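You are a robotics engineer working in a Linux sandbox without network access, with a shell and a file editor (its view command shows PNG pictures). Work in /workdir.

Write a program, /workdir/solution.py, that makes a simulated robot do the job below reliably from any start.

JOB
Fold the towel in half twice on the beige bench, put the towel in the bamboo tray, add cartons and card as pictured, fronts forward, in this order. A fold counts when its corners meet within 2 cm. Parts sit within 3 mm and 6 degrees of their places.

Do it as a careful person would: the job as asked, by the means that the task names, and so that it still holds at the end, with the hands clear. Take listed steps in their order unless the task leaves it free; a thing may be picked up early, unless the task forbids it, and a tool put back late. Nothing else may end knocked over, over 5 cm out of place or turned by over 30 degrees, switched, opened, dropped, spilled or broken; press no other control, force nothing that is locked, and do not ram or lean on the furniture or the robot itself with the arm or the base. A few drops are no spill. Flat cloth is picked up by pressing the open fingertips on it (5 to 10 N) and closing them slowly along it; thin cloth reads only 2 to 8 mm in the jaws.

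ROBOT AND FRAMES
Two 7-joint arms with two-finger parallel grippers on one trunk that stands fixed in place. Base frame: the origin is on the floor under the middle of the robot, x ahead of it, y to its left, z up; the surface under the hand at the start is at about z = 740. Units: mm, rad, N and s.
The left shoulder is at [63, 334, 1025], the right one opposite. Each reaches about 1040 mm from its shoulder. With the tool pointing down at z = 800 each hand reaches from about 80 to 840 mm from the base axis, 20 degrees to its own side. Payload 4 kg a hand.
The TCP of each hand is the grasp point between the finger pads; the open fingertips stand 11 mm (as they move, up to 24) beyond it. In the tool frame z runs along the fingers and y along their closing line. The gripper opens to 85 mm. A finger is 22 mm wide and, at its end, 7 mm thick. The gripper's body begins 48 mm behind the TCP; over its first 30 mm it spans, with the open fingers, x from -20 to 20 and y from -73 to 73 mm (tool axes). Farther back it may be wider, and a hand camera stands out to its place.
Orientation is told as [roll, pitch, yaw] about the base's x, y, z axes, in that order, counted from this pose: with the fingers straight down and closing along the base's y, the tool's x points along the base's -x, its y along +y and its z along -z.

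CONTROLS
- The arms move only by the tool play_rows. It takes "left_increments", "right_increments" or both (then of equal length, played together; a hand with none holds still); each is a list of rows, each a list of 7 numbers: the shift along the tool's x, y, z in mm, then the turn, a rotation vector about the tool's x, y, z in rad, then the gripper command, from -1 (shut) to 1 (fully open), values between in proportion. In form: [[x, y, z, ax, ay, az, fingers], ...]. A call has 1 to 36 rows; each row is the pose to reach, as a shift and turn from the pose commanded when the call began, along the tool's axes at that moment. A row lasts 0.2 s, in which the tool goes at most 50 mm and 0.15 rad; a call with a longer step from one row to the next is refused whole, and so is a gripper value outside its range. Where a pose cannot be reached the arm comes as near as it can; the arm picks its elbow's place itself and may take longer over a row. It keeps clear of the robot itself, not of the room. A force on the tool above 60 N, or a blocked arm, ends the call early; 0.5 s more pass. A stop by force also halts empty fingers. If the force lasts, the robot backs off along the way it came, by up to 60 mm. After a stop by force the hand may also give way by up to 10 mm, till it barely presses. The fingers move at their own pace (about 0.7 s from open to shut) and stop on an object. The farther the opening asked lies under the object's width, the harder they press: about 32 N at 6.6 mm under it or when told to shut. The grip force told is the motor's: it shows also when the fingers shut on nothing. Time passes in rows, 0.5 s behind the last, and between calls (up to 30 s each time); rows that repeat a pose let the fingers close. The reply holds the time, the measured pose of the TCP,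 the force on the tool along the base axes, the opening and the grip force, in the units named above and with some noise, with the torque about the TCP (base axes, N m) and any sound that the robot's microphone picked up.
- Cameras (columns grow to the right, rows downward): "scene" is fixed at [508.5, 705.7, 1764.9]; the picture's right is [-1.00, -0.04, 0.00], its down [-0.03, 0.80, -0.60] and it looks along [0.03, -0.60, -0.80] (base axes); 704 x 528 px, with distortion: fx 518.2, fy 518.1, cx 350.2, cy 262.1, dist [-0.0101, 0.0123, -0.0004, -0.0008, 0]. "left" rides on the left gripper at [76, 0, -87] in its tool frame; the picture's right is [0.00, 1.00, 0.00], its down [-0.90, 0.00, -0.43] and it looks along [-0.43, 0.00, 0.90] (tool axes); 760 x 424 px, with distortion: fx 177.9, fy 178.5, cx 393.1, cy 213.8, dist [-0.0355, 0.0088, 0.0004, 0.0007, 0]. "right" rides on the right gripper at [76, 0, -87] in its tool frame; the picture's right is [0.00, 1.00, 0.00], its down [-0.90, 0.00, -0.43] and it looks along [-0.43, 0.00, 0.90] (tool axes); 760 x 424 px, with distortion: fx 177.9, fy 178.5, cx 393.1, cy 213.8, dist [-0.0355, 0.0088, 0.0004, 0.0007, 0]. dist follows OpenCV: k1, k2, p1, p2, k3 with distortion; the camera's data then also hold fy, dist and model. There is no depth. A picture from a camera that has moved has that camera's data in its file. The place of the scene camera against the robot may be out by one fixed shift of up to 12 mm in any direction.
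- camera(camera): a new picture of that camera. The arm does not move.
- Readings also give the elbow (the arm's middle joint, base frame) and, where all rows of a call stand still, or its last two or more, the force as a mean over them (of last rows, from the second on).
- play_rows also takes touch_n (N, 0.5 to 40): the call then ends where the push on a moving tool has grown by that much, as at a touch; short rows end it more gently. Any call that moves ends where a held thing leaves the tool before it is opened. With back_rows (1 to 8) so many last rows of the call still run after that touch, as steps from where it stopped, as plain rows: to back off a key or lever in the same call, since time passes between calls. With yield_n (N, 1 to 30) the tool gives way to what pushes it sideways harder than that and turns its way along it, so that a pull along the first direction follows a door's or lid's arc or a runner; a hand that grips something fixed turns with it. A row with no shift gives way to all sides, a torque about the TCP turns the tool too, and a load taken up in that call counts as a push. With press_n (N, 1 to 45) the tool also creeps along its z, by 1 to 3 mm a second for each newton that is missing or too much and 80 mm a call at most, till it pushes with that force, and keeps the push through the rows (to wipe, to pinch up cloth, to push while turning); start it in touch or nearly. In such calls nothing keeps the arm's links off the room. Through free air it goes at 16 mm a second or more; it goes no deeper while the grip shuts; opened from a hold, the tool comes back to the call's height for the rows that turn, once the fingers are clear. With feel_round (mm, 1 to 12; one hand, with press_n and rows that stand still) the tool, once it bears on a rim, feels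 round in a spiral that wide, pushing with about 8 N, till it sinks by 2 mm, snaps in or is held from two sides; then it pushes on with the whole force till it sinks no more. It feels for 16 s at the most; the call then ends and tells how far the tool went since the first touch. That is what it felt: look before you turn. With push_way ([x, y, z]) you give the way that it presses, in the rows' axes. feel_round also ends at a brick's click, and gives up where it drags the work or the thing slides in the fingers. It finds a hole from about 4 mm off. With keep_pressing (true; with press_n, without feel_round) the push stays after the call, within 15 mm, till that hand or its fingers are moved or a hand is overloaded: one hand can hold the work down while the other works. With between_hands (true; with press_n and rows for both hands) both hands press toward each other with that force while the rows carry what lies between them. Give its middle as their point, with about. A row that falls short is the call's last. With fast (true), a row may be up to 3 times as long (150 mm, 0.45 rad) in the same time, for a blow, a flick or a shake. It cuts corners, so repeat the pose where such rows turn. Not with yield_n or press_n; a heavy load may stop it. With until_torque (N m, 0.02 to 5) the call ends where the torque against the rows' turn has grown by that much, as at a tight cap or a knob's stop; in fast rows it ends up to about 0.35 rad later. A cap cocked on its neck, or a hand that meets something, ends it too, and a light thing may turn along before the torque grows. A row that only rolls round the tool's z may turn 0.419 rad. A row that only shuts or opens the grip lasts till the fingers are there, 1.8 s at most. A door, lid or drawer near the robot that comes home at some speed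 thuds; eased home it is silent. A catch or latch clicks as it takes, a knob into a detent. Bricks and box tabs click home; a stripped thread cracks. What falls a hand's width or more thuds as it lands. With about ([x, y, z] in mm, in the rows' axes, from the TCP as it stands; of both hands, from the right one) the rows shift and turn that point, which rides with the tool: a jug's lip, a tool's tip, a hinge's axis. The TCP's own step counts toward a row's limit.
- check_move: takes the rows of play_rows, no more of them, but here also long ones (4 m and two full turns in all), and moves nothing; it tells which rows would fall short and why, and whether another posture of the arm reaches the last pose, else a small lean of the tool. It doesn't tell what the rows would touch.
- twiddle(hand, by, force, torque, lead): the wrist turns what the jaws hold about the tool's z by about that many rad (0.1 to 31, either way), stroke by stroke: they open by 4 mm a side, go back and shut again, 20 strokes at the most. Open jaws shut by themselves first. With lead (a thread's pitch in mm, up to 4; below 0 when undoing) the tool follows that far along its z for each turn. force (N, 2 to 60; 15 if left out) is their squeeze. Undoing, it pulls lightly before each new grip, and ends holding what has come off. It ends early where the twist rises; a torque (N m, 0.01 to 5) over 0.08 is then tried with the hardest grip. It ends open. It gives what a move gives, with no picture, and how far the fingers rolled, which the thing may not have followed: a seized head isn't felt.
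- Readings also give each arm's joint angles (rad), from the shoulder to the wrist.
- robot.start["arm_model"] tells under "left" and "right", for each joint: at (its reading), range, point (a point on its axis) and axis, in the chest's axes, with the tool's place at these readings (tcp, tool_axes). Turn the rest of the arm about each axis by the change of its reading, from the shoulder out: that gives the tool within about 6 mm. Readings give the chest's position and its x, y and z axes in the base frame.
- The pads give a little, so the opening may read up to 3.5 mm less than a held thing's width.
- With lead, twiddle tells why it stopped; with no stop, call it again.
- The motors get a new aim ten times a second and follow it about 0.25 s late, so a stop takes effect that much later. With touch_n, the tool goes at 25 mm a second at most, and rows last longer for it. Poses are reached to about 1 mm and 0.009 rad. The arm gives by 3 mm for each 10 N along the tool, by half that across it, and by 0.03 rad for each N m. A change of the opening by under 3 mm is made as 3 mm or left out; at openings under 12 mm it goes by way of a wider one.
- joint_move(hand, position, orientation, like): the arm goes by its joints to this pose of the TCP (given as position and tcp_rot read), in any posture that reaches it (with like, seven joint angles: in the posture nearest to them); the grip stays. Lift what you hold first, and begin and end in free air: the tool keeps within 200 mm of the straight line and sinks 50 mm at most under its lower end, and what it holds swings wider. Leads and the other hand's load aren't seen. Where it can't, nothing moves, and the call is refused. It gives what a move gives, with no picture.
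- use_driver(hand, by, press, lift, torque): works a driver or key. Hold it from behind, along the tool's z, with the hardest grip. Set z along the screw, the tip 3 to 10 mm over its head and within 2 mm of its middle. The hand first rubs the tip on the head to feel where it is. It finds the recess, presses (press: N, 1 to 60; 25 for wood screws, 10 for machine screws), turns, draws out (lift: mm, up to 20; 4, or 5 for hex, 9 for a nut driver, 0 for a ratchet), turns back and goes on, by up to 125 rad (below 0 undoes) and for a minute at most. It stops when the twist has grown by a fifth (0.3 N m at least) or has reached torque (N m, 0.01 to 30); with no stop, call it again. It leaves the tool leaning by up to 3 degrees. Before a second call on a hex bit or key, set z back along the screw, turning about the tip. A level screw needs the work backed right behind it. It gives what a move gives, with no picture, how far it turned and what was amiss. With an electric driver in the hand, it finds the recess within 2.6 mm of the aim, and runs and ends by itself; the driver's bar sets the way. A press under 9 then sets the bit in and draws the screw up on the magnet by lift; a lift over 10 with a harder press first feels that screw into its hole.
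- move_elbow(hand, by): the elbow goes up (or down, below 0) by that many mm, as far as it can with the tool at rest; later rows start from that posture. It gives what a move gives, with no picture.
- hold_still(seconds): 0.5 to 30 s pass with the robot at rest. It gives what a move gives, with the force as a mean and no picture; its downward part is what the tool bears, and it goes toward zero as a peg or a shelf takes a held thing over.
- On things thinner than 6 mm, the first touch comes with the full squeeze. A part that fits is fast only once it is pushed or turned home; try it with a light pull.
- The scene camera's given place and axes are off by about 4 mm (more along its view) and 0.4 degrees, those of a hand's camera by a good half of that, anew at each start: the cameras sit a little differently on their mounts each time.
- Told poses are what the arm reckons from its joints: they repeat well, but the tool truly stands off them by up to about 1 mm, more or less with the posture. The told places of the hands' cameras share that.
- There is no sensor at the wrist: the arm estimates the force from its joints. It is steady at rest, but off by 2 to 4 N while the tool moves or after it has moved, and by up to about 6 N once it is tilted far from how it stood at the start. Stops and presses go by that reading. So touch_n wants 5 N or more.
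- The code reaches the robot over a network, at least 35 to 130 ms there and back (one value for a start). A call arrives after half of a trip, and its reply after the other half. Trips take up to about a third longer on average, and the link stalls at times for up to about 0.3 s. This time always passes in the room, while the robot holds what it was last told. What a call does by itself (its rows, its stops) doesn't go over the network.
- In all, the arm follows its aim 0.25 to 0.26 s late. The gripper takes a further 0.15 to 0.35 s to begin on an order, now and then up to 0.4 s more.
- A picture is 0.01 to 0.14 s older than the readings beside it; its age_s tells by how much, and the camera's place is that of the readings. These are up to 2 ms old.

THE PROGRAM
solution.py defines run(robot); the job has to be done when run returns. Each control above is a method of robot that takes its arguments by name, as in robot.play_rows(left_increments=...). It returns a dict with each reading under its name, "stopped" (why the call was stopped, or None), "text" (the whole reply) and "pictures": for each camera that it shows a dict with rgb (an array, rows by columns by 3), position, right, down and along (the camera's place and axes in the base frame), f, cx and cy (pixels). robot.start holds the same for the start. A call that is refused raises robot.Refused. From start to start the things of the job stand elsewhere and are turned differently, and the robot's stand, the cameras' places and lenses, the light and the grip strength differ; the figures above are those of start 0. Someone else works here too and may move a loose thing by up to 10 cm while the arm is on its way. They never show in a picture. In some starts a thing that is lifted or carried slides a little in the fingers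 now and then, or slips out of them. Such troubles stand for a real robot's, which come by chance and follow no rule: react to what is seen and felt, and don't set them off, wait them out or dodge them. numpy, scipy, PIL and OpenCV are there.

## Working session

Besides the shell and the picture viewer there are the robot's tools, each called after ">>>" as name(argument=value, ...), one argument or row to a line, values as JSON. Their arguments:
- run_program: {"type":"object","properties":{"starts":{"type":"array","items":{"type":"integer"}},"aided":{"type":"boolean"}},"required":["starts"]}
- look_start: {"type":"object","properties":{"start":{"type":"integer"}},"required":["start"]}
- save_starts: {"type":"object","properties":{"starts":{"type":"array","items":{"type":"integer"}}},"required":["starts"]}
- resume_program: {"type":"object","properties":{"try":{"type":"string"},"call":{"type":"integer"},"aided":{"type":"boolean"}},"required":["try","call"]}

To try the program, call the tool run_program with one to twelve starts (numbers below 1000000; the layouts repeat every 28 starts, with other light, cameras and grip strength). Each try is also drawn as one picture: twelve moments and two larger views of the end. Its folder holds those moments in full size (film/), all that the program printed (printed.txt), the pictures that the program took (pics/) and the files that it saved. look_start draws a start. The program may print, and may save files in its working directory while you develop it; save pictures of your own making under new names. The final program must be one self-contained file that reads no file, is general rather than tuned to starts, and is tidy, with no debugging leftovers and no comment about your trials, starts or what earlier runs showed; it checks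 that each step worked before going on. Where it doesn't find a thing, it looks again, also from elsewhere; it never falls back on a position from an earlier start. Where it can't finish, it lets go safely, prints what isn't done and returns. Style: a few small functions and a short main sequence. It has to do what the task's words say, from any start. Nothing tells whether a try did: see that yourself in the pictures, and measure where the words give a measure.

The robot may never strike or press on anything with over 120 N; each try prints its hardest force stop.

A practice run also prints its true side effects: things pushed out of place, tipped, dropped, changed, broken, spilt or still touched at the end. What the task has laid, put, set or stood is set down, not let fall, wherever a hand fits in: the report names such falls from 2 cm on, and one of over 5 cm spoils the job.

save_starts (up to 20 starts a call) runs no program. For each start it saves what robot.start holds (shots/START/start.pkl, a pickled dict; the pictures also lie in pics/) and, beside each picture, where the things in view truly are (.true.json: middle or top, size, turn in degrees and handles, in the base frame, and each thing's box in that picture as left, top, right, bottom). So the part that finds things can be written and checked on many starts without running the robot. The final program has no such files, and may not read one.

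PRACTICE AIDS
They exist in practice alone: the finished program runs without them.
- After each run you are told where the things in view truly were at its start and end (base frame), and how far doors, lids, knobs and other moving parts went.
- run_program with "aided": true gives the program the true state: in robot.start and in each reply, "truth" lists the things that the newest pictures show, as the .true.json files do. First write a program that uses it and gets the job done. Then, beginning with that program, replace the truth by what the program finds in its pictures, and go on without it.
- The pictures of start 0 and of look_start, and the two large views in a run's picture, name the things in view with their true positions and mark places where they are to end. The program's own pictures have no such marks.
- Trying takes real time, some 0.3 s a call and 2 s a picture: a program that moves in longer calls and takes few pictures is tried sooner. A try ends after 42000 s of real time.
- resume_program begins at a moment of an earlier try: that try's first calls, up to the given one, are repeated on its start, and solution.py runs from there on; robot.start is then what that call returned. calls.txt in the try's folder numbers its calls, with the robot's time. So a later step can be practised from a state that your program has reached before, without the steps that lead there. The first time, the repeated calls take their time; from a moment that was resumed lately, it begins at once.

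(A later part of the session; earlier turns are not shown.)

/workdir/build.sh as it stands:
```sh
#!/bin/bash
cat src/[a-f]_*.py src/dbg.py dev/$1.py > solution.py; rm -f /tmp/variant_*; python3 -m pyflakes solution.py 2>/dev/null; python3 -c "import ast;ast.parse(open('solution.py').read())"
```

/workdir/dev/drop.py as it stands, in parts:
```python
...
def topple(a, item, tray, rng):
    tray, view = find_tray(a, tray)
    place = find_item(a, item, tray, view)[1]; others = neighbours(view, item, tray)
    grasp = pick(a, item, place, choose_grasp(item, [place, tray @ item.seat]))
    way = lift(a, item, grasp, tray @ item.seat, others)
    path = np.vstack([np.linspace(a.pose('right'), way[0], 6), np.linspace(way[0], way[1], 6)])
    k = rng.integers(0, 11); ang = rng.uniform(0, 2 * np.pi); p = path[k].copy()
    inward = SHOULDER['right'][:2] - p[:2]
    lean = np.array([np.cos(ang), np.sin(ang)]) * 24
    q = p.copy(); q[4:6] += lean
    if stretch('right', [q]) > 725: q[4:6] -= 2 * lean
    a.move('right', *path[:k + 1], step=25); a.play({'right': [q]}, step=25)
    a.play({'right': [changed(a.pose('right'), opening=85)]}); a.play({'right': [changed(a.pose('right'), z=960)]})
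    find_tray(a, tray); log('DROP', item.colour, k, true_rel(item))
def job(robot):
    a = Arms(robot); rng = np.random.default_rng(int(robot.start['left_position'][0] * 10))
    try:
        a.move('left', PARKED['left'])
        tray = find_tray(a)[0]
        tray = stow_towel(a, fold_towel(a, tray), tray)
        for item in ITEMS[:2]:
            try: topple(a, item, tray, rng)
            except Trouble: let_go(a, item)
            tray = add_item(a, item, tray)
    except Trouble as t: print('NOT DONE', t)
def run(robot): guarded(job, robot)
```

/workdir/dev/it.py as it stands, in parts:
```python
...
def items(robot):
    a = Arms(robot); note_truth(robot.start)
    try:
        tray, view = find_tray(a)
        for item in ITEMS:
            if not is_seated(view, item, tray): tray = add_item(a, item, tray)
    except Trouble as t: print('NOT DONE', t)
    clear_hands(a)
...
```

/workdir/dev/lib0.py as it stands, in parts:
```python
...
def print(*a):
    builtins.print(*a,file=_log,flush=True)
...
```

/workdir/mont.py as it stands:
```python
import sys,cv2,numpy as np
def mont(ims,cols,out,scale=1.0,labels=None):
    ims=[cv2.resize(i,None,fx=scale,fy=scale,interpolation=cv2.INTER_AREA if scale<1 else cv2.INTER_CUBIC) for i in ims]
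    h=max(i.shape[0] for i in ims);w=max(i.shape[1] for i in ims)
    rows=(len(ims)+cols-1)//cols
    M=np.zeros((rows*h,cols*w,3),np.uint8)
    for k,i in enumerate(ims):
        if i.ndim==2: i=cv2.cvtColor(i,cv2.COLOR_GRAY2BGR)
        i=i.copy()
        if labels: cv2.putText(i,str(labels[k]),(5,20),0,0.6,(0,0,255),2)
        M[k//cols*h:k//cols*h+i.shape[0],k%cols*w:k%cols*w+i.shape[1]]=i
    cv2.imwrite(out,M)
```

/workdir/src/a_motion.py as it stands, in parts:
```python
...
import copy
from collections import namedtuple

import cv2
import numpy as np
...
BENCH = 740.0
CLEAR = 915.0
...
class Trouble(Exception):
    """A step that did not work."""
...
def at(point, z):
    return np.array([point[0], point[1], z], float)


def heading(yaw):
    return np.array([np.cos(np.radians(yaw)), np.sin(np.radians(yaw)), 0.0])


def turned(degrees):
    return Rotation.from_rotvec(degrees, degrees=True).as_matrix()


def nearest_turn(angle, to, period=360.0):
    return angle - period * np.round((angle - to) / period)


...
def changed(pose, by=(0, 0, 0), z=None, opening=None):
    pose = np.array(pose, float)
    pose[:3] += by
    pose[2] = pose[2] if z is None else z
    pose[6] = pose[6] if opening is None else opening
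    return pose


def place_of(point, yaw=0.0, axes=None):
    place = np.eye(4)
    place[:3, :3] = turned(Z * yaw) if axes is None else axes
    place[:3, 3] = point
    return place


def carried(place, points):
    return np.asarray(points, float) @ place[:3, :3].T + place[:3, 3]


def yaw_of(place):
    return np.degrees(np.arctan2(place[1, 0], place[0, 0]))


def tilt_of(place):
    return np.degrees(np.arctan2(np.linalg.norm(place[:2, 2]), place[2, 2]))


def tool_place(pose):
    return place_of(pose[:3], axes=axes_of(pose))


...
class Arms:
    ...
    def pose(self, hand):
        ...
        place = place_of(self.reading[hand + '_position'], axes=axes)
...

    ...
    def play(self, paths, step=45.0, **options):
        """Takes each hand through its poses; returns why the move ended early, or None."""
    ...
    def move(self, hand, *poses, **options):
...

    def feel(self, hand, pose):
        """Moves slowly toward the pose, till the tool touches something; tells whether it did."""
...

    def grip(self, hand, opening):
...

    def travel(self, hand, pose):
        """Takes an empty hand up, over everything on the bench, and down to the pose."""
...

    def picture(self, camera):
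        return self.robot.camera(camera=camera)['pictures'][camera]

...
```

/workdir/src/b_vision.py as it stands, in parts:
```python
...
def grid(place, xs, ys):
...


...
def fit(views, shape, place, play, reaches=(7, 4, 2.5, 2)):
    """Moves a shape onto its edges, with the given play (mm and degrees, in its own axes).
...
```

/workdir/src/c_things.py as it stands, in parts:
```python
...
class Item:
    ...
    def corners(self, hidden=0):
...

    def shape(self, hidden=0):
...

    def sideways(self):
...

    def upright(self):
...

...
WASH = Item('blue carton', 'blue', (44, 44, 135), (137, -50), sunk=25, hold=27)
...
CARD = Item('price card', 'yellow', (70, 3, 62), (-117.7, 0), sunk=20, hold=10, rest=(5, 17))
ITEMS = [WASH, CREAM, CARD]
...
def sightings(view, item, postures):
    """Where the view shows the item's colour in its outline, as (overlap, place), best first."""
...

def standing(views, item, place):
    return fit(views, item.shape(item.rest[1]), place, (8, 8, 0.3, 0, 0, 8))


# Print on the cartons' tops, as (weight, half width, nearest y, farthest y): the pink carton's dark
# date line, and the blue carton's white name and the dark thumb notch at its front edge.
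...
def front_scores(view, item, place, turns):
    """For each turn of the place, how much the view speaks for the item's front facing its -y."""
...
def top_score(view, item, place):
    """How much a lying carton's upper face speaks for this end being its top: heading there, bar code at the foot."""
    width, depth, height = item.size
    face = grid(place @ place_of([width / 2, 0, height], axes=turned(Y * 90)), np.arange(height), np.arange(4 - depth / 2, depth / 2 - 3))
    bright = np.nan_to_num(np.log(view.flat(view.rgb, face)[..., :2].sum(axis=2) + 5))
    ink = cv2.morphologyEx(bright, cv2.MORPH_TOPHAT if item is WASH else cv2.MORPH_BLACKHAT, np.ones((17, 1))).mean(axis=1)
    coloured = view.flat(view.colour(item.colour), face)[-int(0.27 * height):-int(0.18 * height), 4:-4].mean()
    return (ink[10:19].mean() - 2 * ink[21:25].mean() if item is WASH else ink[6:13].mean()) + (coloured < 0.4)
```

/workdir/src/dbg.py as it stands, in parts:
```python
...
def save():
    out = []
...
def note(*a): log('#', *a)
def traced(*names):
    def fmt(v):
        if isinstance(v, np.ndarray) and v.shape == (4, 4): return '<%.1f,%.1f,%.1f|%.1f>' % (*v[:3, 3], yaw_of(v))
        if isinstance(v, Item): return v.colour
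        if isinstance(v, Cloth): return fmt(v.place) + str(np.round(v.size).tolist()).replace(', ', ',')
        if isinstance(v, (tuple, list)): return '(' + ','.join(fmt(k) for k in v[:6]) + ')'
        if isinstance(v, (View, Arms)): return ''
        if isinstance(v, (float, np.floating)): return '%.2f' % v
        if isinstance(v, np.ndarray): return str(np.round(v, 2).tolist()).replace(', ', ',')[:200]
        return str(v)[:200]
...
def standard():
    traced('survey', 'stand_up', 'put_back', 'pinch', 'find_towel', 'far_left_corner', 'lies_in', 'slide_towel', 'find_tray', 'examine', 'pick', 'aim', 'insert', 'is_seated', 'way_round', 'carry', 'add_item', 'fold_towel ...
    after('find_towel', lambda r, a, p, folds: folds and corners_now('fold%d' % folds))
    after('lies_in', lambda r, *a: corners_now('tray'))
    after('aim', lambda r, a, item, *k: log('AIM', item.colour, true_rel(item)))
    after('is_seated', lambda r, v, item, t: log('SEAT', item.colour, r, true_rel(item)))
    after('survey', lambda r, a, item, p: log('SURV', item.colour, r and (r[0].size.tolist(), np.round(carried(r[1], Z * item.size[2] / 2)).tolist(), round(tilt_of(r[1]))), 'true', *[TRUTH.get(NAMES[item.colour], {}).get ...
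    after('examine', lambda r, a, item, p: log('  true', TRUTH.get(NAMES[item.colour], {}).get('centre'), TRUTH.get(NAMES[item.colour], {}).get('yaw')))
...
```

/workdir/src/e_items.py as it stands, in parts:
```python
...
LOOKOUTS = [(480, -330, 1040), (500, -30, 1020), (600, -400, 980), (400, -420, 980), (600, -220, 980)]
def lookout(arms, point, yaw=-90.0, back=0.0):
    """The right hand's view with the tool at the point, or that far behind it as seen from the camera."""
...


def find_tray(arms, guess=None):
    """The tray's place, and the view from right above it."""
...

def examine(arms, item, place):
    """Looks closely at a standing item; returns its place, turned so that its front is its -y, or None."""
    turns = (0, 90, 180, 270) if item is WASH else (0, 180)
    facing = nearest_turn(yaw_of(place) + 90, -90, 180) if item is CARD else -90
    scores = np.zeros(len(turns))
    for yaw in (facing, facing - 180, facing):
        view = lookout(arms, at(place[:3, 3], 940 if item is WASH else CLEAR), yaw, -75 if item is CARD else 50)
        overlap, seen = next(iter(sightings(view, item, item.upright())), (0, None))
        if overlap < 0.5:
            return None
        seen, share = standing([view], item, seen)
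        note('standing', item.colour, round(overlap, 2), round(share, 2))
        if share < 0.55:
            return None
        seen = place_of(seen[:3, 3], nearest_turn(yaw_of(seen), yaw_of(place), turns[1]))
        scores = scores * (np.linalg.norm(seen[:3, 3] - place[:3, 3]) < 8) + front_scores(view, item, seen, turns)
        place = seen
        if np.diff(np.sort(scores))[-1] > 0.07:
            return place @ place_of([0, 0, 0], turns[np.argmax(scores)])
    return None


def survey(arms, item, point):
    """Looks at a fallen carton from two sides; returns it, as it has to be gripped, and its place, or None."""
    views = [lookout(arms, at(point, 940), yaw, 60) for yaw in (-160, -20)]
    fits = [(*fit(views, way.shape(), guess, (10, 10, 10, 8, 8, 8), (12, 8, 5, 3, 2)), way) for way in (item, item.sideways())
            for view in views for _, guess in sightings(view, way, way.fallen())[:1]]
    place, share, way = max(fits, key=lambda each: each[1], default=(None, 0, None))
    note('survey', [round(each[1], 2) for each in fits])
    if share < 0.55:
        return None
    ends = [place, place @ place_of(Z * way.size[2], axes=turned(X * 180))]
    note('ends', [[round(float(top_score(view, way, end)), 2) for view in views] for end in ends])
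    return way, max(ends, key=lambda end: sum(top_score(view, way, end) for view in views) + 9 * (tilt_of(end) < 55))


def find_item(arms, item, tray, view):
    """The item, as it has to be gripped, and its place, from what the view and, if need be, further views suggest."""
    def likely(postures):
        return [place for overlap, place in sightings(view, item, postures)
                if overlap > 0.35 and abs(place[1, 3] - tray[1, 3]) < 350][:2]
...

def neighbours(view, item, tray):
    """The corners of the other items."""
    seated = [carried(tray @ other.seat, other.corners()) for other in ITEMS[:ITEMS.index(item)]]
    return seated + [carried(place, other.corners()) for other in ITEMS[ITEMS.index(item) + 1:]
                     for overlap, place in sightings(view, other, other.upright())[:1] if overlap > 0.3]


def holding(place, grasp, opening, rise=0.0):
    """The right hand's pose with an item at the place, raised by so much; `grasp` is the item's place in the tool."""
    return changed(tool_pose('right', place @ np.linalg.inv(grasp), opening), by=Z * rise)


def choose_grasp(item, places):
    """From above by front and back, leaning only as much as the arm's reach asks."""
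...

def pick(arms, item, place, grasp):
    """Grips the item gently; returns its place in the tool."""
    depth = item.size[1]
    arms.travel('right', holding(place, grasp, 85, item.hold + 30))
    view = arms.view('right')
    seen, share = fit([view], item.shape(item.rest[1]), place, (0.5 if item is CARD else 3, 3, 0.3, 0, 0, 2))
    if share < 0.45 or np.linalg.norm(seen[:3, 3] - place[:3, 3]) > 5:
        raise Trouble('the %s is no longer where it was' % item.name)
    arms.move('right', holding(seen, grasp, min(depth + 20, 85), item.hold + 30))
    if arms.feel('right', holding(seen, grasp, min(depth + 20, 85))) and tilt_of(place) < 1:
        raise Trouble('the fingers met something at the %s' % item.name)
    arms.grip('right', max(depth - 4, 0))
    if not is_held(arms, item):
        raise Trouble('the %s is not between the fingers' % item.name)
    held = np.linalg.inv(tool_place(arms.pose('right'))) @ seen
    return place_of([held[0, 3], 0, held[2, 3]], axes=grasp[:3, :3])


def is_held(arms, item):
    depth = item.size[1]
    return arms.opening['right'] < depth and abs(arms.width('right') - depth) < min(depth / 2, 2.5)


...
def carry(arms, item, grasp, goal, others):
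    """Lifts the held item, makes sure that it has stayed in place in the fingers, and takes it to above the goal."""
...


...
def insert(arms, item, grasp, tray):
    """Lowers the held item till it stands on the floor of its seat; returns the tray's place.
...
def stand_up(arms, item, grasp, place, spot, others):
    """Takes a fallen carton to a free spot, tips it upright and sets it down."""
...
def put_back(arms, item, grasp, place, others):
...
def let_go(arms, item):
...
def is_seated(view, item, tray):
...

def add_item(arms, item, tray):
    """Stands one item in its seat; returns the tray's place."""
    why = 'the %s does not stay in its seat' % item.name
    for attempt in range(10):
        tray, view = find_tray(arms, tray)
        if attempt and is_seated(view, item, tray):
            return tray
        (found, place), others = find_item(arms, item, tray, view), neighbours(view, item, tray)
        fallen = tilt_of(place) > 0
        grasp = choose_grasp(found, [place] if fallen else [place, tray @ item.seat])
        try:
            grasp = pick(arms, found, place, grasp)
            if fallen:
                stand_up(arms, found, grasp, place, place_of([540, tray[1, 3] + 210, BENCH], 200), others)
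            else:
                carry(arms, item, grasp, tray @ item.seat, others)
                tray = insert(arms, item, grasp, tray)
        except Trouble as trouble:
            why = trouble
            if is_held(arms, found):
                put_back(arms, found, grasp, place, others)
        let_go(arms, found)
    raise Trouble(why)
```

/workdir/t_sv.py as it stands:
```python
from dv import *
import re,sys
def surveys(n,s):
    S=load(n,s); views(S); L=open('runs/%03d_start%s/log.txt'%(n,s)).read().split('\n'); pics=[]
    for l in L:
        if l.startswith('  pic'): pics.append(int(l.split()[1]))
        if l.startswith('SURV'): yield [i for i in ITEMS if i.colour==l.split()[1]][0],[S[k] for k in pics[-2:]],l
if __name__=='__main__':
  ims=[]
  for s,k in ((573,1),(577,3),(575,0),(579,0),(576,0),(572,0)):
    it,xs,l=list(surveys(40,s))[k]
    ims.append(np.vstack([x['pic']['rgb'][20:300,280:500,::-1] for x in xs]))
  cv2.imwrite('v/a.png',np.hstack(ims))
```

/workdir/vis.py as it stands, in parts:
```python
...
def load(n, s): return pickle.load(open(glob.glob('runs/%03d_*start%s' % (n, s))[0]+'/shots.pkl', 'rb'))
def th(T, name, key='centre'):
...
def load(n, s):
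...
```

```bash
cd /workdir && grep -A16 -m1 '> stand_up' runs/040_start575/log.txt | cut -c1-230; for s in 573 576 577 578; do echo $s; grep -A5 '> stand_up' runs/040_start$s/log.txt | grep '^  \[' | cut -c1-150; done
```

```text
> stand_up blue = None
  [218] r [535,7,847,-160,26,-72] e=[0.0,0.0,0.0,0.0,0.0,0.0] F=[1.8,2.8,2.2] w=63.9 ff=0.0 q7=-2.9 q3=-0.4 []  
  [219] r [535,6,909,-160,26,-72] e=[0.1,-0.5,-0.4,0.0,-0.0,0.1] F=[-1.5,2.4,-0.2] w=63.9 ff=0.0 q7=-2.8 q3=-0.5 []  
  [225] r [644,-260,969,-90,0,0] e=[0.4,0.4,-1.0,0.1,-0.0,0.3] F=[-0.9,-2.3,0.5] w=84.0 ff=0.0 q7=-1.4 q3=0.8 []  
  pic 28 right view:lookout
> find_tray = (<623.7,-200.7,739.8|0.1>,)
> is_seated blue = False
SEAT blue False [-221, 260, -6] yaw 110.0 tilt 180
  [227] r [480,-331,1040,-90,0,0] e=[-0.1,-0.6,0.4,0.2,0.1,-0.1] F=[0.1,-2.4,-1.3] w=84.0 ff=0.2 q7=-1.3 q3=1.0 []  
  pic 29 right view:lookout
  [229] r [502,-29,1019,-90,0,0] e=[1.5,0.8,-0.6,-0.3,-0.4,0.1] F=[-1.2,-2.1,0.1] w=84.0 ff=0.1 q7=-1.8 q3=0.8 []  
  pic 30 right view:lookout
  [231] r [542,-46,940,-90,0,0] e=[-0.1,0.2,0.3,0.2,0.3,-0.3] F=[-0.4,-0.1,1.4] w=84.0 ff=0.1 q7=-1.7 q3=0.8 []  
  pic 31 right view:lookout
# standing blue 0.93 1.0
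  [236] r [540,6,940,-181,0,0] e=[1.4,-52.7,-0.4,89.2,0.3,-0.1] F=[1.4,-1.6,0.5] w=84.0 ff=0.0 q7=-3.1 q3=2.0 [] a pose was not reached NOTE ['right hand out of reach, approached as far as the arm can: row 15 (row 15: joint 6, 7 a
! examine a pose was not reached
573
  [174] r [540,59,849,-160,2,-6] e=[-0.8,0.0,0.0,0.0,0.0,0.0] F=[-1.6,0.2,-2.7] w=64.0 ff=0.1 q7=-0.8 q3=-0.7 []  
  [176] r [540,60,911,-160,2,-6] e=[0.2,0.7,-0.3,0.0,0.1,-0.0] F=[-2.5,-0.8,-1.1] w=64.0 ff=0.2 q7=-0.7 q3=-0.7 []  
  [179] r [444,-212,970,-90,0,0] e=[-0.1,-0.9,0.2,-0.2,0.3,-0.2] F=[-2.7,0.2,-2.2] w=85.1 ff=0.1 q7=0.6 q3=-1.3 []  
576
  [167] r [532,105,860,-160,30,-83] e=[-0.7,0.8,1.1,0.0,0.0,-0.1] F=[1.4,1.4,1.1] w=63.9 ff=0.1 q7=-2.9 q3=-0.4 []  
  [169] r [532,105,923,-160,30,-83] e=[-0.3,-0.3,0.4,-0.1,-0.2,0.1] F=[1.1,1.4,-1.0] w=63.9 ff=0.1 q7=-2.8 q3=-0.4 []  
  [174] r [442,-162,969,-90,0,0] e=[0.6,0.3,-0.1,0.2,-0.1,-0.1] F=[-0.1,0.7,-0.2] w=84.0 ff=0.1 q7=0.7 q3=-1.0 []  
  [270] r [532,105,806,-160,25,-68] e=[-0.7,-0.1,0.5,0.1,0.1,0.1] F=[2.2,1.9,1.2] w=85.1 ff=0.0 q7=-2.7 q3=-0.5 []  
  [272] r [532,105,867,-160,24,-68] e=[0.3,0.0,0.2,-0.1,-0.3,0.0] F=[2.6,0.9,-1.6] w=85.1 ff=0.1 q7=-2.7 q3=-0.6 []  
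  [277] r [440,-162,969,-90,0,0] e=[-0.5,-0.1,-0.2,0.3,0.0,-0.3] F=[0.9,1.4,0.3] w=85.1 ff=0.2 q7=0.5 q3=-1.3 []  
577
  [234] r [540,61,793,-160,31,-84] e=[0.0,0.1,-0.1,0.1,-0.0,0.0] F=[-2.9,-0.3,4.9] w=63.8 ff=0.1 q7=-2.7 q3=-0.5 []  
  [236] r [540,61,856,-160,31,-85] e=[-0.2,-0.4,0.7,-0.2,0.1,-0.2] F=[-2.4,-0.1,3.3] w=63.8 ff=0.0 q7=-2.7 q3=-0.6 []  
  [241] r [540,-210,969,-90,0,0] e=[-1.8,0.2,-1.1,-0.0,0.3,0.1] F=[-1.5,0.0,0.3] w=84.4 ff=0.0 q7=0.7 q3=-1.2 []  
578
  [183] r [532,56,850,-160,24,-67] e=[-0.6,-0.2,0.1,0.1,0.1,-0.6] F=[2.0,-4.0,0.9] w=63.9 ff=0.0 q7=-1.1 q3=1.1 []  
  [185] r [532,56,912,-160,24,-67] e=[-0.3,0.0,0.5,0.1,0.1,0.1] F=[4.8,0.1,0.8] w=63.9 ff=0.1 q7=-1.0 q3=1.1 []  
  [190] r [492,-211,970,-90,0,0] e=[-0.5,0.5,0.2,-0.2,0.3,-0.0] F=[-0.2,0.1,-0.4] w=84.0 ff=0.1 q7=0.9 q3=-0.9 []  
```

```bash
cd /workdir && python3 - <<'E'
p='src/a_motion.py'; s=open(p).read()
s=s.replace('''    def picture(self, camera):
''','''    def rewind(self, hand, reading):
        """Takes an empty hand to high over where it was at that reading, and the arm back into that posture."""
        point = at(reading[hand + '_position'], 1060)
        self.play({hand: [changed(self.pose(hand), z=point[2]), np.array([*point, *self.pose(hand)[3:]])]})
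        with suppress(self.robot.Refused):
            self.reading.update(self.robot.joint_move(
                hand=hand, position=point.tolist(), orientation=reading[hand + '_tcp_rot'], like=reading[hand + '_joint angles']))

    def picture(self, camera):
''').replace("from collections import namedtuple\n","from collections import namedtuple\nfrom contextlib import suppress\n")
open(p,'w').write(s)

p='src/e_items.py'; s=open(p).read()
i=s.index('def examine'); j=s.index('def neighbours')
s=s[:i]+'''def examine(arms, item, place):
    """Looks closely at a standing item; returns it and its place, turned so that its front is its -y, or None."""
    turns = (0, 90, 180, 270) if item is WASH else (0, 180)
    facing = nearest_turn(yaw_of(place) + 90, -90, 180) if item is CARD else -90
    scores = np.zeros(len(turns))
    for yaw in (facing, facing - 180, facing):
        view = lookout(arms, at(place[:3, 3], 940 if item is WASH else CLEAR), yaw, -75 if item is CARD else 50)
        overlap, seen = next(iter(sightings(view, item, item.upright())), (0, None))
        if overlap < 0.5:
            return None
        seen, share = standing([view], item, seen)
        note('standing', item.colour, round(overlap, 2), round(share, 2))
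        if share < 0.55:
            return None
        seen = place_of(seen[:3, 3], nearest_turn(yaw_of(seen), yaw_of(place), turns[1]))
        scores = scores * (np.linalg.norm(seen[:3, 3] - place[:3, 3]) < 8) + front_scores(view, item, seen, turns)
        place = seen
        if np.diff(np.sort(scores))[-1] > 0.07:
            return item, place @ place_of([0, 0, 0], turns[np.argmax(scores)])
    return None


def survey(arms, item, place):
    """Looks at a fallen carton from two sides; returns it, as it has to be gripped, and its place, or None."""
    views = [lookout(arms, at(carried(place, Z * item.size[2] / 2), 940), yaw, -20) for yaw in (-160, -20)]
    fits = [(*fit(views, way.shape(), guess, (10, 10, 10, 8, 8, 8), (12, 8, 5, 3, 2)), way) for way in (item, item.sideways())
            for view in views for _, guess in sightings(view, way, way.fallen())[:1]]
    place, share, way = max(fits, key=lambda each: each[1], default=(None, 0, None))
    note('survey', [round(each[1], 2) for each in fits])
    if share < 0.55 or (tilt_of(place) < 5 and place[2, 3] < BENCH + 5):
        return None
    ends = [place, place @ place_of(Z * way.size[2], axes=turned(X * 180))]
    note('ends', [[round(float(top_score(view, *levelled(way, end))), 2) for view in views] for end in ends])
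    return max((levelled(way, end) for end in ends),
               key=lambda end: sum(top_score(view, *end) for view in views) + 9 * (tilt_of(end[1]) < 55))


def find_item(arms, item, tray, view, handled):
    """The item, as it has to be gripped, and its place, from what the view and, if need be, further views suggest."""
    searches = [(item.upright(), examine)] + ([] if item is CARD else [(item.fallen(), survey)])
    for spot in LOOKOUTS + LOOKOUTS[:1]:
        for postures, look in searches[::-1] if handled else searches:
            for guess in [place for overlap, place in sightings(view, item, postures)
                          if overlap > 0.35 and np.abs(place[:2, 3] - tray[:2, 3]).max() < 380][:2]:
                found = look(arms, item, guess)
                if found is not None:
                    return found
        view = lookout(arms, np.array(spot, float))
    raise Trouble('the %s was not found' % item.name)


'''+s[j:]
i=s.index('def pick'); j=s.index('def is_held')
s=s[:i]+'''def pick(arms, item, place, grasp):
    """Grips the item gently; returns its place in the tool."""
    depth, stands = item.size[1], tilt_of(place) == 0
    opening = min(depth + (20 if stands else 28), 85)
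    arms.travel('right', holding(place, grasp, 85, item.hold + 30))
    if stands:
        seen, share = fit([arms.view('right')], item.shape(item.rest[1]), place, (0.5 if item is CARD else 3, 3, 0.3, 0, 0, 2))
        if share < 0.45 or np.linalg.norm(seen[:3, 3] - place[:3, 3]) > 5:
            raise Trouble('the %s is no longer where it was' % item.name)
        place = seen
    arms.move('right', holding(place, grasp, opening, item.hold + 30))
    if arms.feel('right', holding(place, grasp, opening)) and stands:
        raise Trouble('the fingers met something at the %s' % item.name)
    arms.grip('right', max(depth - 4, 0))
    if not is_held(arms, item):
        raise Trouble('the %s is not between the fingers' % item.name)
    held = np.linalg.inv(tool_place(arms.pose('right'))) @ place
    return place_of([held[0, 3], 0, held[2, 3]], axes=grasp[:3, :3])


'''+s[j:]
i=s.index('def add_item')
s=s[:i]+'''def add_item(arms, item, tray):
    """Stands one item in its seat; returns the tray's place."""
    why, handled = 'the %s does not stay in its seat' % item.name, False
    for _ in range(10):
        tray, view = find_tray(arms, tray)
        if handled and is_seated(view, item, tray):
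            return tray
        before, others = dict(arms.reading), neighbours(view, item, tray)
        found, place = find_item(arms, item, tray, view, handled)
        fallen, handled = tilt_of(place) > 0, True
        grasp = choose_grasp(found, [place] if fallen else [place, tray @ item.seat])
        try:
            grasp = pick(arms, found, place, grasp)
            if fallen:
                stand_up(arms, found, grasp, place, place_of([540, tray[1, 3] + 210, BENCH], 200), others)
            else:
                carry(arms, item, grasp, tray @ item.seat, others)
                tray = insert(arms, item, grasp, tray)
        except Trouble as trouble:
            why = trouble
            if is_held(arms, found):
                put_back(arms, found, grasp, place, others)
        let_go(arms, found)
        if fallen:
            arms.rewind('right', before)
    raise Trouble(why)
'''
open(p,'w').write(s)

p='src/c_things.py'; s=open(p).read()
s=s.replace('''# Print on the cartons' tops''','''def levelled(item, place):
    """A fallen carton and its place, turned about its length so that its x points upward and its y is level."""
    turn = max((0, 90, 180, 270), key=lambda turn: place[2, :3] @ heading(turn) - 0.05 * bool(turn % 180))
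    across = at(place[:3, :3] @ heading(turn + 90), 0)
    axes = Rotation.align_vectors([across / np.linalg.norm(across), place[:3, 2]], [Y, Z], [1e3, 1])[0].as_matrix()
    half = Z * item.size[2] / 2
    return item.sideways() if turn % 180 else item, place_of(carried(place, half) - axes @ half, axes=axes)


# Print on the cartons' tops''')
s=s.replace("cv2.MORPH_TOPHAT if item is WASH else","cv2.MORPH_TOPHAT if blue else").replace("ink[21:25].mean() if item is WASH else","ink[21:25].mean() if blue else")
s=s.replace('''    width, depth, height = item.size
    face = grid(place @''','''    (width, depth, height), blue = item.size, item.colour == 'blue'
    face = grid(place @''')
s=s.replace('''    return (ink[10:19].mean() - 2 * ink[21:25].mean() if blue else ink[6:13].mean()) + (coloured < 0.4)''','''    return (ink[10:19].mean() - 2 * ink[21:25].mean() if blue else ink[6:13].mean()) + (coloured < 0.4)''')
open(p,'w').write(s)
E
grep -n "is WASH\|is CARD\|ITEMS.index\|TOP_PRINT\[" src/*.py | cut -c1-170
```

```text
src/c_things.py:132:        if item is CARD:
src/c_things.py:141:                                  for weight, half, near, far in TOP_PRINT[item]) for slack in (-0.8, 0, 0.8)))
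src/e_items.py:31:    turns = (0, 90, 180, 270) if item is WASH else (0, 180)
src/e_items.py:32:    facing = nearest_turn(yaw_of(place) + 90, -90, 180) if item is CARD else -90
src/e_items.py:35:        view = lookout(arms, at(place[:3, 3], 940 if item is WASH else CLEAR), yaw, -75 if item is CARD else 50)
src/e_items.py:68:    searches = [(item.upright(), examine)] + ([] if item is CARD else [(item.fallen(), survey)])
src/e_items.py:82:    seated = [carried(tray @ other.seat, other.corners()) for other in ITEMS[:ITEMS.index(item)]]
src/e_items.py:83:    return seated + [carried(place, other.corners()) for other in ITEMS[ITEMS.index(item) + 1:]
src/e_items.py:112:        seen, share = fit([arms.view('right')], item.shape(item.rest[1]), place, (0.5 if item is CARD else 3, 3, 0.3, 0, 0, 2))
src/e_items.py:139:    if item is CARD:
```

```bash
cd /workdir && cat > t_x.py <<'E'
import json,glob,numpy as np
R={}
for d in sorted(glob.glob('shots/*')):
    T={}
    for f in glob.glob(d+'/pics/*.true.json')+glob.glob(d+'/*.true.json'):
        J=json.load(open(f)); J=J.get('things',J) if isinstance(J,dict) else J
        for t in J:
            if 'centre' in t: T[t['name']]=t
    if 'bamboo tray' not in T: continue
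    for n,t in T.items(): R.setdefault(n,[]).append(np.array(t['centre'][:2])-T['bamboo tray']['centre'][:2]+[21,0])
for n,v in R.items():
    if len(v)>20: print(n,len(v),np.min(v,0),np.max(v,0))
E
python3 t_x.py
```

```text
towel 37 [ 25. 318.] [124. 419.]
price card 37 [-110. -197.] [  29. -145.]
small cream carton 37 [  23. -231.] [340. -54.]
large wash carton 37 [-119. -235.] [ 215. -124.]
price card rest 34 [-110. -197.] [  29. -145.]
bamboo tray 37 [21.  0.] [21.  0.]
header card 29 [ 242. -437.] [ 242. -437.]
```

```bash
cd /workdir && cat > t_bl.py <<'E'
from dv import *
import glob,sys
from multiprocessing import Pool
NM={'blue':'large wash carton','pink':'small cream carton','yellow':'price card'}
def one(d):
    n=int(d[5:8]); s=d.split('start')[1]; S=load(n,s); views(S); out=[]; T={}
    for k,x in enumerate(S):
        for nm in [*NM.values(),'bamboo tray']:
            t=th(x['truth'],nm)
            if t: T[nm]=t
        if x['cam']!='right' or x['width']['right']<80 or 'lookout' not in x['tag'] or x['pose']['right'][2]<960 or len(T)<4: continue
        tr=np.array(T['bamboo tray']['centre'][:2])-[21,0]
        for j,it in enumerate(ITEMS):
          for f,post in enumerate([it.upright()]+([it.fallen()] if k%3==0 and j<2 else [])):
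            for o,p in sightings(x['v'],it,post):
                c=carried(p,Z*it.size[2]/2)[:2]
                good=np.linalg.norm(c-T[NM[it.colour]]['centre'][:2])<90
                out.append((n,int(s),k,j,f,good,o,*(c-tr)))
    return out
if __name__=='__main__':
    ds=sorted(glob.glob('runs/033_*')+glob.glob('runs/040_*')+glob.glob('runs/027_*'))
    R=np.array(sum(Pool(2).map(one,ds),[])); np.save('v/sight.npy',R)
    B=R[(R[:,5]==0)&(R[:,6]>0.3)&(abs(R[:,8])<350)]
    print(len(R),len(B)); np.set_printoptions(precision=2,suppress=True); print(B[np.argsort(-B[:,6])][:25])
    G=R[(R[:,5]==1)&(R[:,7]>280)&(R[:,4]==0)&(R[:,6]>0.2)]; print(G[:,[1,2,3,6,7,8]][:12])
E
time python3 t_bl.py
```

```text
3177 49
[[ 40.   578.    15.     2.     0.     0.     0.64 135.64  47.28]
 [ 40.   572.    15.     2.     0.     0.     0.62 133.48  49.13]
 [ 40.   578.    36.     2.     0.     0.     0.56 135.37  52.87]
 [ 40.   578.    31.     2.     0.     0.     0.54 135.29  53.99]
 [ 33.   571.     0.     0.     1.     0.     0.53 422.02  61.43]
 [ 33.   569.    11.     2.     0.     0.     0.52 135.45 -50.9 ]
 [ 27.    39.     0.     0.     1.     0.     0.52 415.41  63.23]
 [ 40.   572.    16.     2.     0.     0.     0.52 132.48 -49.79]
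 [ 40.   572.    11.     2.     0.     0.     0.51 131.99 -50.  ]
 [ 40.   572.    15.     2.     0.     0.     0.51 132.62 -49.58]
 [ 40.   573.    24.     0.     1.     0.     0.51 456.88  79.62]
 [ 40.   576.    48.     0.     1.     0.     0.5  434.13 180.29]
 [ 40.   576.    24.     0.     1.     0.     0.5  433.95 180.16]
 [ 40.   572.    27.     2.     0.     0.     0.5  131.63 -47.17]
 [ 40.   572.     1.     2.     0.     0.     0.5  132.03 -49.41]
 [ 40.   572.    23.     2.     0.     0.     0.49 132.65 -50.03]
 [ 40.   577.    39.     0.     1.     0.     0.49 382.83 174.22]
 [ 40.   579.    48.     0.     1.     0.     0.44 402.26 125.83]
 [ 40.   579.    60.     0.     1.     0.     0.44 401.63 126.19]
 [ 40.   576.    24.     1.     1.     0.     0.43 431.15 224.4 ]
 [ 40.   579.    36.     0.     1.     0.     0.43 401.35 126.39]
 [ 40.   578.    24.     0.     1.     0.     0.43 399.2   67.3 ]
 [ 40.   579.    24.     0.     1.     0.     0.43 401.91 126.1 ]
 [ 40.   576.    48.     1.     1.     0.     0.43 431.26 224.38]
 [ 40.   578.    22.     2.     0.     0.     0.42 142.06  42.49]]
[[  49.      0.      1.      0.91  340.8  -170.51]
 [  49.      1.      1.      0.94  339.82 -170.73]
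 [  49.     10.      1.      0.94  339.64 -170.42]
 [  49.     11.      1.      0.94  340.12 -170.23]
 [  49.     18.      1.      0.94  339.37 -169.64]
 [  49.     19.      1.      0.93  339.85 -169.96]]
real	0m30.783s
user	0m51.710s
sys	0m2.591s
```

```bash
cd /workdir && python3 - <<'E'
p='src/e_items.py'; s=open(p).read()
i=s.index('def find_item'); j=s.index('def holding')
s=s[:i]+'''def find_item(arms, item, tray, view, handled):
    """The item, as it has to be gripped, and its place, from what the view and, if need be, further views suggest."""
    for spot in LOOKOUTS + LOOKOUTS[:1]:
        for fallen in [False] if item is CARD else [handled, not handled]:
            for guess in likely_places(view, item, tray, fallen)[:2]:
                found = (survey if fallen else examine)(arms, item, guess)
                if found is not None:
                    return found
        view = lookout(arms, np.array(spot, float))
    raise Trouble('the %s was not found' % item.name)


def neighbours(view, item, tray):
    """The corners of the other items."""
    seated = [carried(tray @ other.seat, other.corners()) for other in ITEMS[:ITEMS.index(item)]]
    return seated + [carried(place, other.corners()) for other in ITEMS[ITEMS.index(item) + 1:]
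                     for place in likely_places(view, other, tray)[:1]]


'''+s[j:]
open(p,'w').write(s)
p='src/c_things.py'; s=open(p).read()
s=s.replace('''def standing(views''','''def likely_places(view, item, tray, fallen=False):
    """The good sightings near the tray: of fallen cartons before the picture board, of standing items outside the rim."""
    def possible(place):
        x, y, _ = carried(np.linalg.inv(tray) @ place, Z * item.size[2] / 2)
        return abs(y) < 350 and (x < 350 if fallen else abs(x - 32) > 138 or abs(y) > 106)

    return [place for overlap, place in sightings(view, item, item.fallen() if fallen else item.upright())
            if overlap > 0.33 and possible(place)]


def standing(views''')
open(p,'w').write(s)
p='src/dbg.py'; s=open(p).read()
s=s.replace("'survey', 'stand_up',","'survey', 'neighbours', 'stand_up',").replace("""        if isinstance(v, (View, Arms))""","""        if isinstance(v, np.ndarray) and v.shape == (8, 3): return str(np.round(v.mean(axis=0)).tolist())
        if isinstance(v, (View, Arms))""")
open(p,'w').write(s)
p='dev/drop.py'; s=open(p).read()
s=s.replace("find_item(a, item, tray, view)","find_item(a, item, tray, view, False)").replace("            tray = add_item(a, item, tray)\n","            tray = add_item(a, item, tray)\n        tray = add_item(a, CARD, tray)\n")
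open(p,'w').write(s)
E
cat > t_x.py <<'E'
from dv import *
from t_sv import surveys
for s in range(572,579):
    for it,xs,l in list(surveys(40,s))[:2]:
        vs=[x['v'] for x in xs]; t=th(xs[0]['truth'],{'blue':'large wash carton','pink':'small cream carton'}[it.colour])
        fits=[(*fit(vs,w.shape(),g,(10,10,10,8,8,8),(12,8,5,3,2)),w) for w in (it,it.sideways()) for v in vs for _,g in sightings(v,w,w.fallen())[:1]]
        pl,sh,w=max(fits,key=lambda e:e[1])
        ends=[levelled(w,e) for e in (pl,pl@place_of(Z*w.size[2],axes=turned(X*180)))]
        print(s,it.colour,round(sh,2),t['tilt'],[(e[0].size[:2].tolist(),round(tilt_of(e[1])),np.round(e[1][2,:3],2).tolist(),[round(float(top_score(v,*e)),2) for v in vs]) for e in ends])
E
python3 t_x.py; ./build.sh full
```

```text
572 blue 0.83 90 [([44.0, 44.0], 90, [1.0, -0.0, 0.0], [0.19, 0.01]), ([44.0, 44.0], 90, [1.0, 0.0, -0.0], [-0.13, -0.08])]
573 blue 0.69 0 [([44.0, 44.0], 4, [0.06, -0.0, 1.0], [0.01, -0.01]), ([44.0, 44.0], 176, [0.06, 0.0, -1.0], [-0.0, -0.0])]
573 pink 0.72 91 [([40.0, 66.0], 91, [1.0, -0.0, -0.02], [1.04, 1.06]), ([40.0, 66.0], 89, [1.0, 0.0, 0.02], [0.02, 0.01])]
574 blue 0.94 91 [([44.0, 44.0], 87, [1.0, 0.0, 0.05], [-0.05, -0.07]), ([44.0, 44.0], 93, [1.0, -0.0, -0.05], [0.12, 0.0])]
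575 blue 0.9 90 [([44.0, 44.0], 90, [1.0, 0.0, 0.01], [0.2, -0.03]), ([44.0, 44.0], 90, [1.0, -0.0, -0.01], [-0.01, -0.04])]
575 blue 0.85 90 [([44.0, 44.0], 89, [1.0, -0.0, 0.01], [0.15, -0.15]), ([44.0, 44.0], 91, [1.0, 0.0, -0.01], [-0.02, 0.02])]
576 blue 1.0 90 [([44.0, 44.0], 89, [1.0, 0.0, 0.02], [-0.01, -0.16]), ([44.0, 44.0], 91, [1.0, -0.0, -0.02], [0.08, 0.24])]
576 pink 0.9 90 [([40.0, 66.0], 89, [1.0, -0.0, 0.02], [0.07, 0.1]), ([40.0, 66.0], 91, [1.0, 0.0, -0.02], [0.02, 0.02])]
577 blue 1.0 107 [([44.0, 44.0], 73, [0.96, 0.0, 0.29], [-0.08, -0.06]), ([44.0, 44.0], 107, [0.96, -0.0, -0.29], [0.14, 0.18])]
577 blue 1.0 106 [([44.0, 44.0], 74, [0.96, 0.0, 0.28], [-0.08, -0.08]), ([44.0, 44.0], 106, [0.96, -0.0, -0.28], [0.17, 0.21])]
578 blue 1.0 90 [([44.0, 44.0], 90, [1.0, 0.0, -0.01], [0.24, 0.28]), ([44.0, 44.0], 90, [1.0, -0.0, 0.01], [-0.08, -0.07])]
578 pink 0.99 24 [([66.0, 40.0], 23, [0.39, 0.0, 0.92], [1.0, 0.03]), ([66.0, 40.0], 157, [0.39, -0.0, -0.92], [1.0, 0.0])]
```

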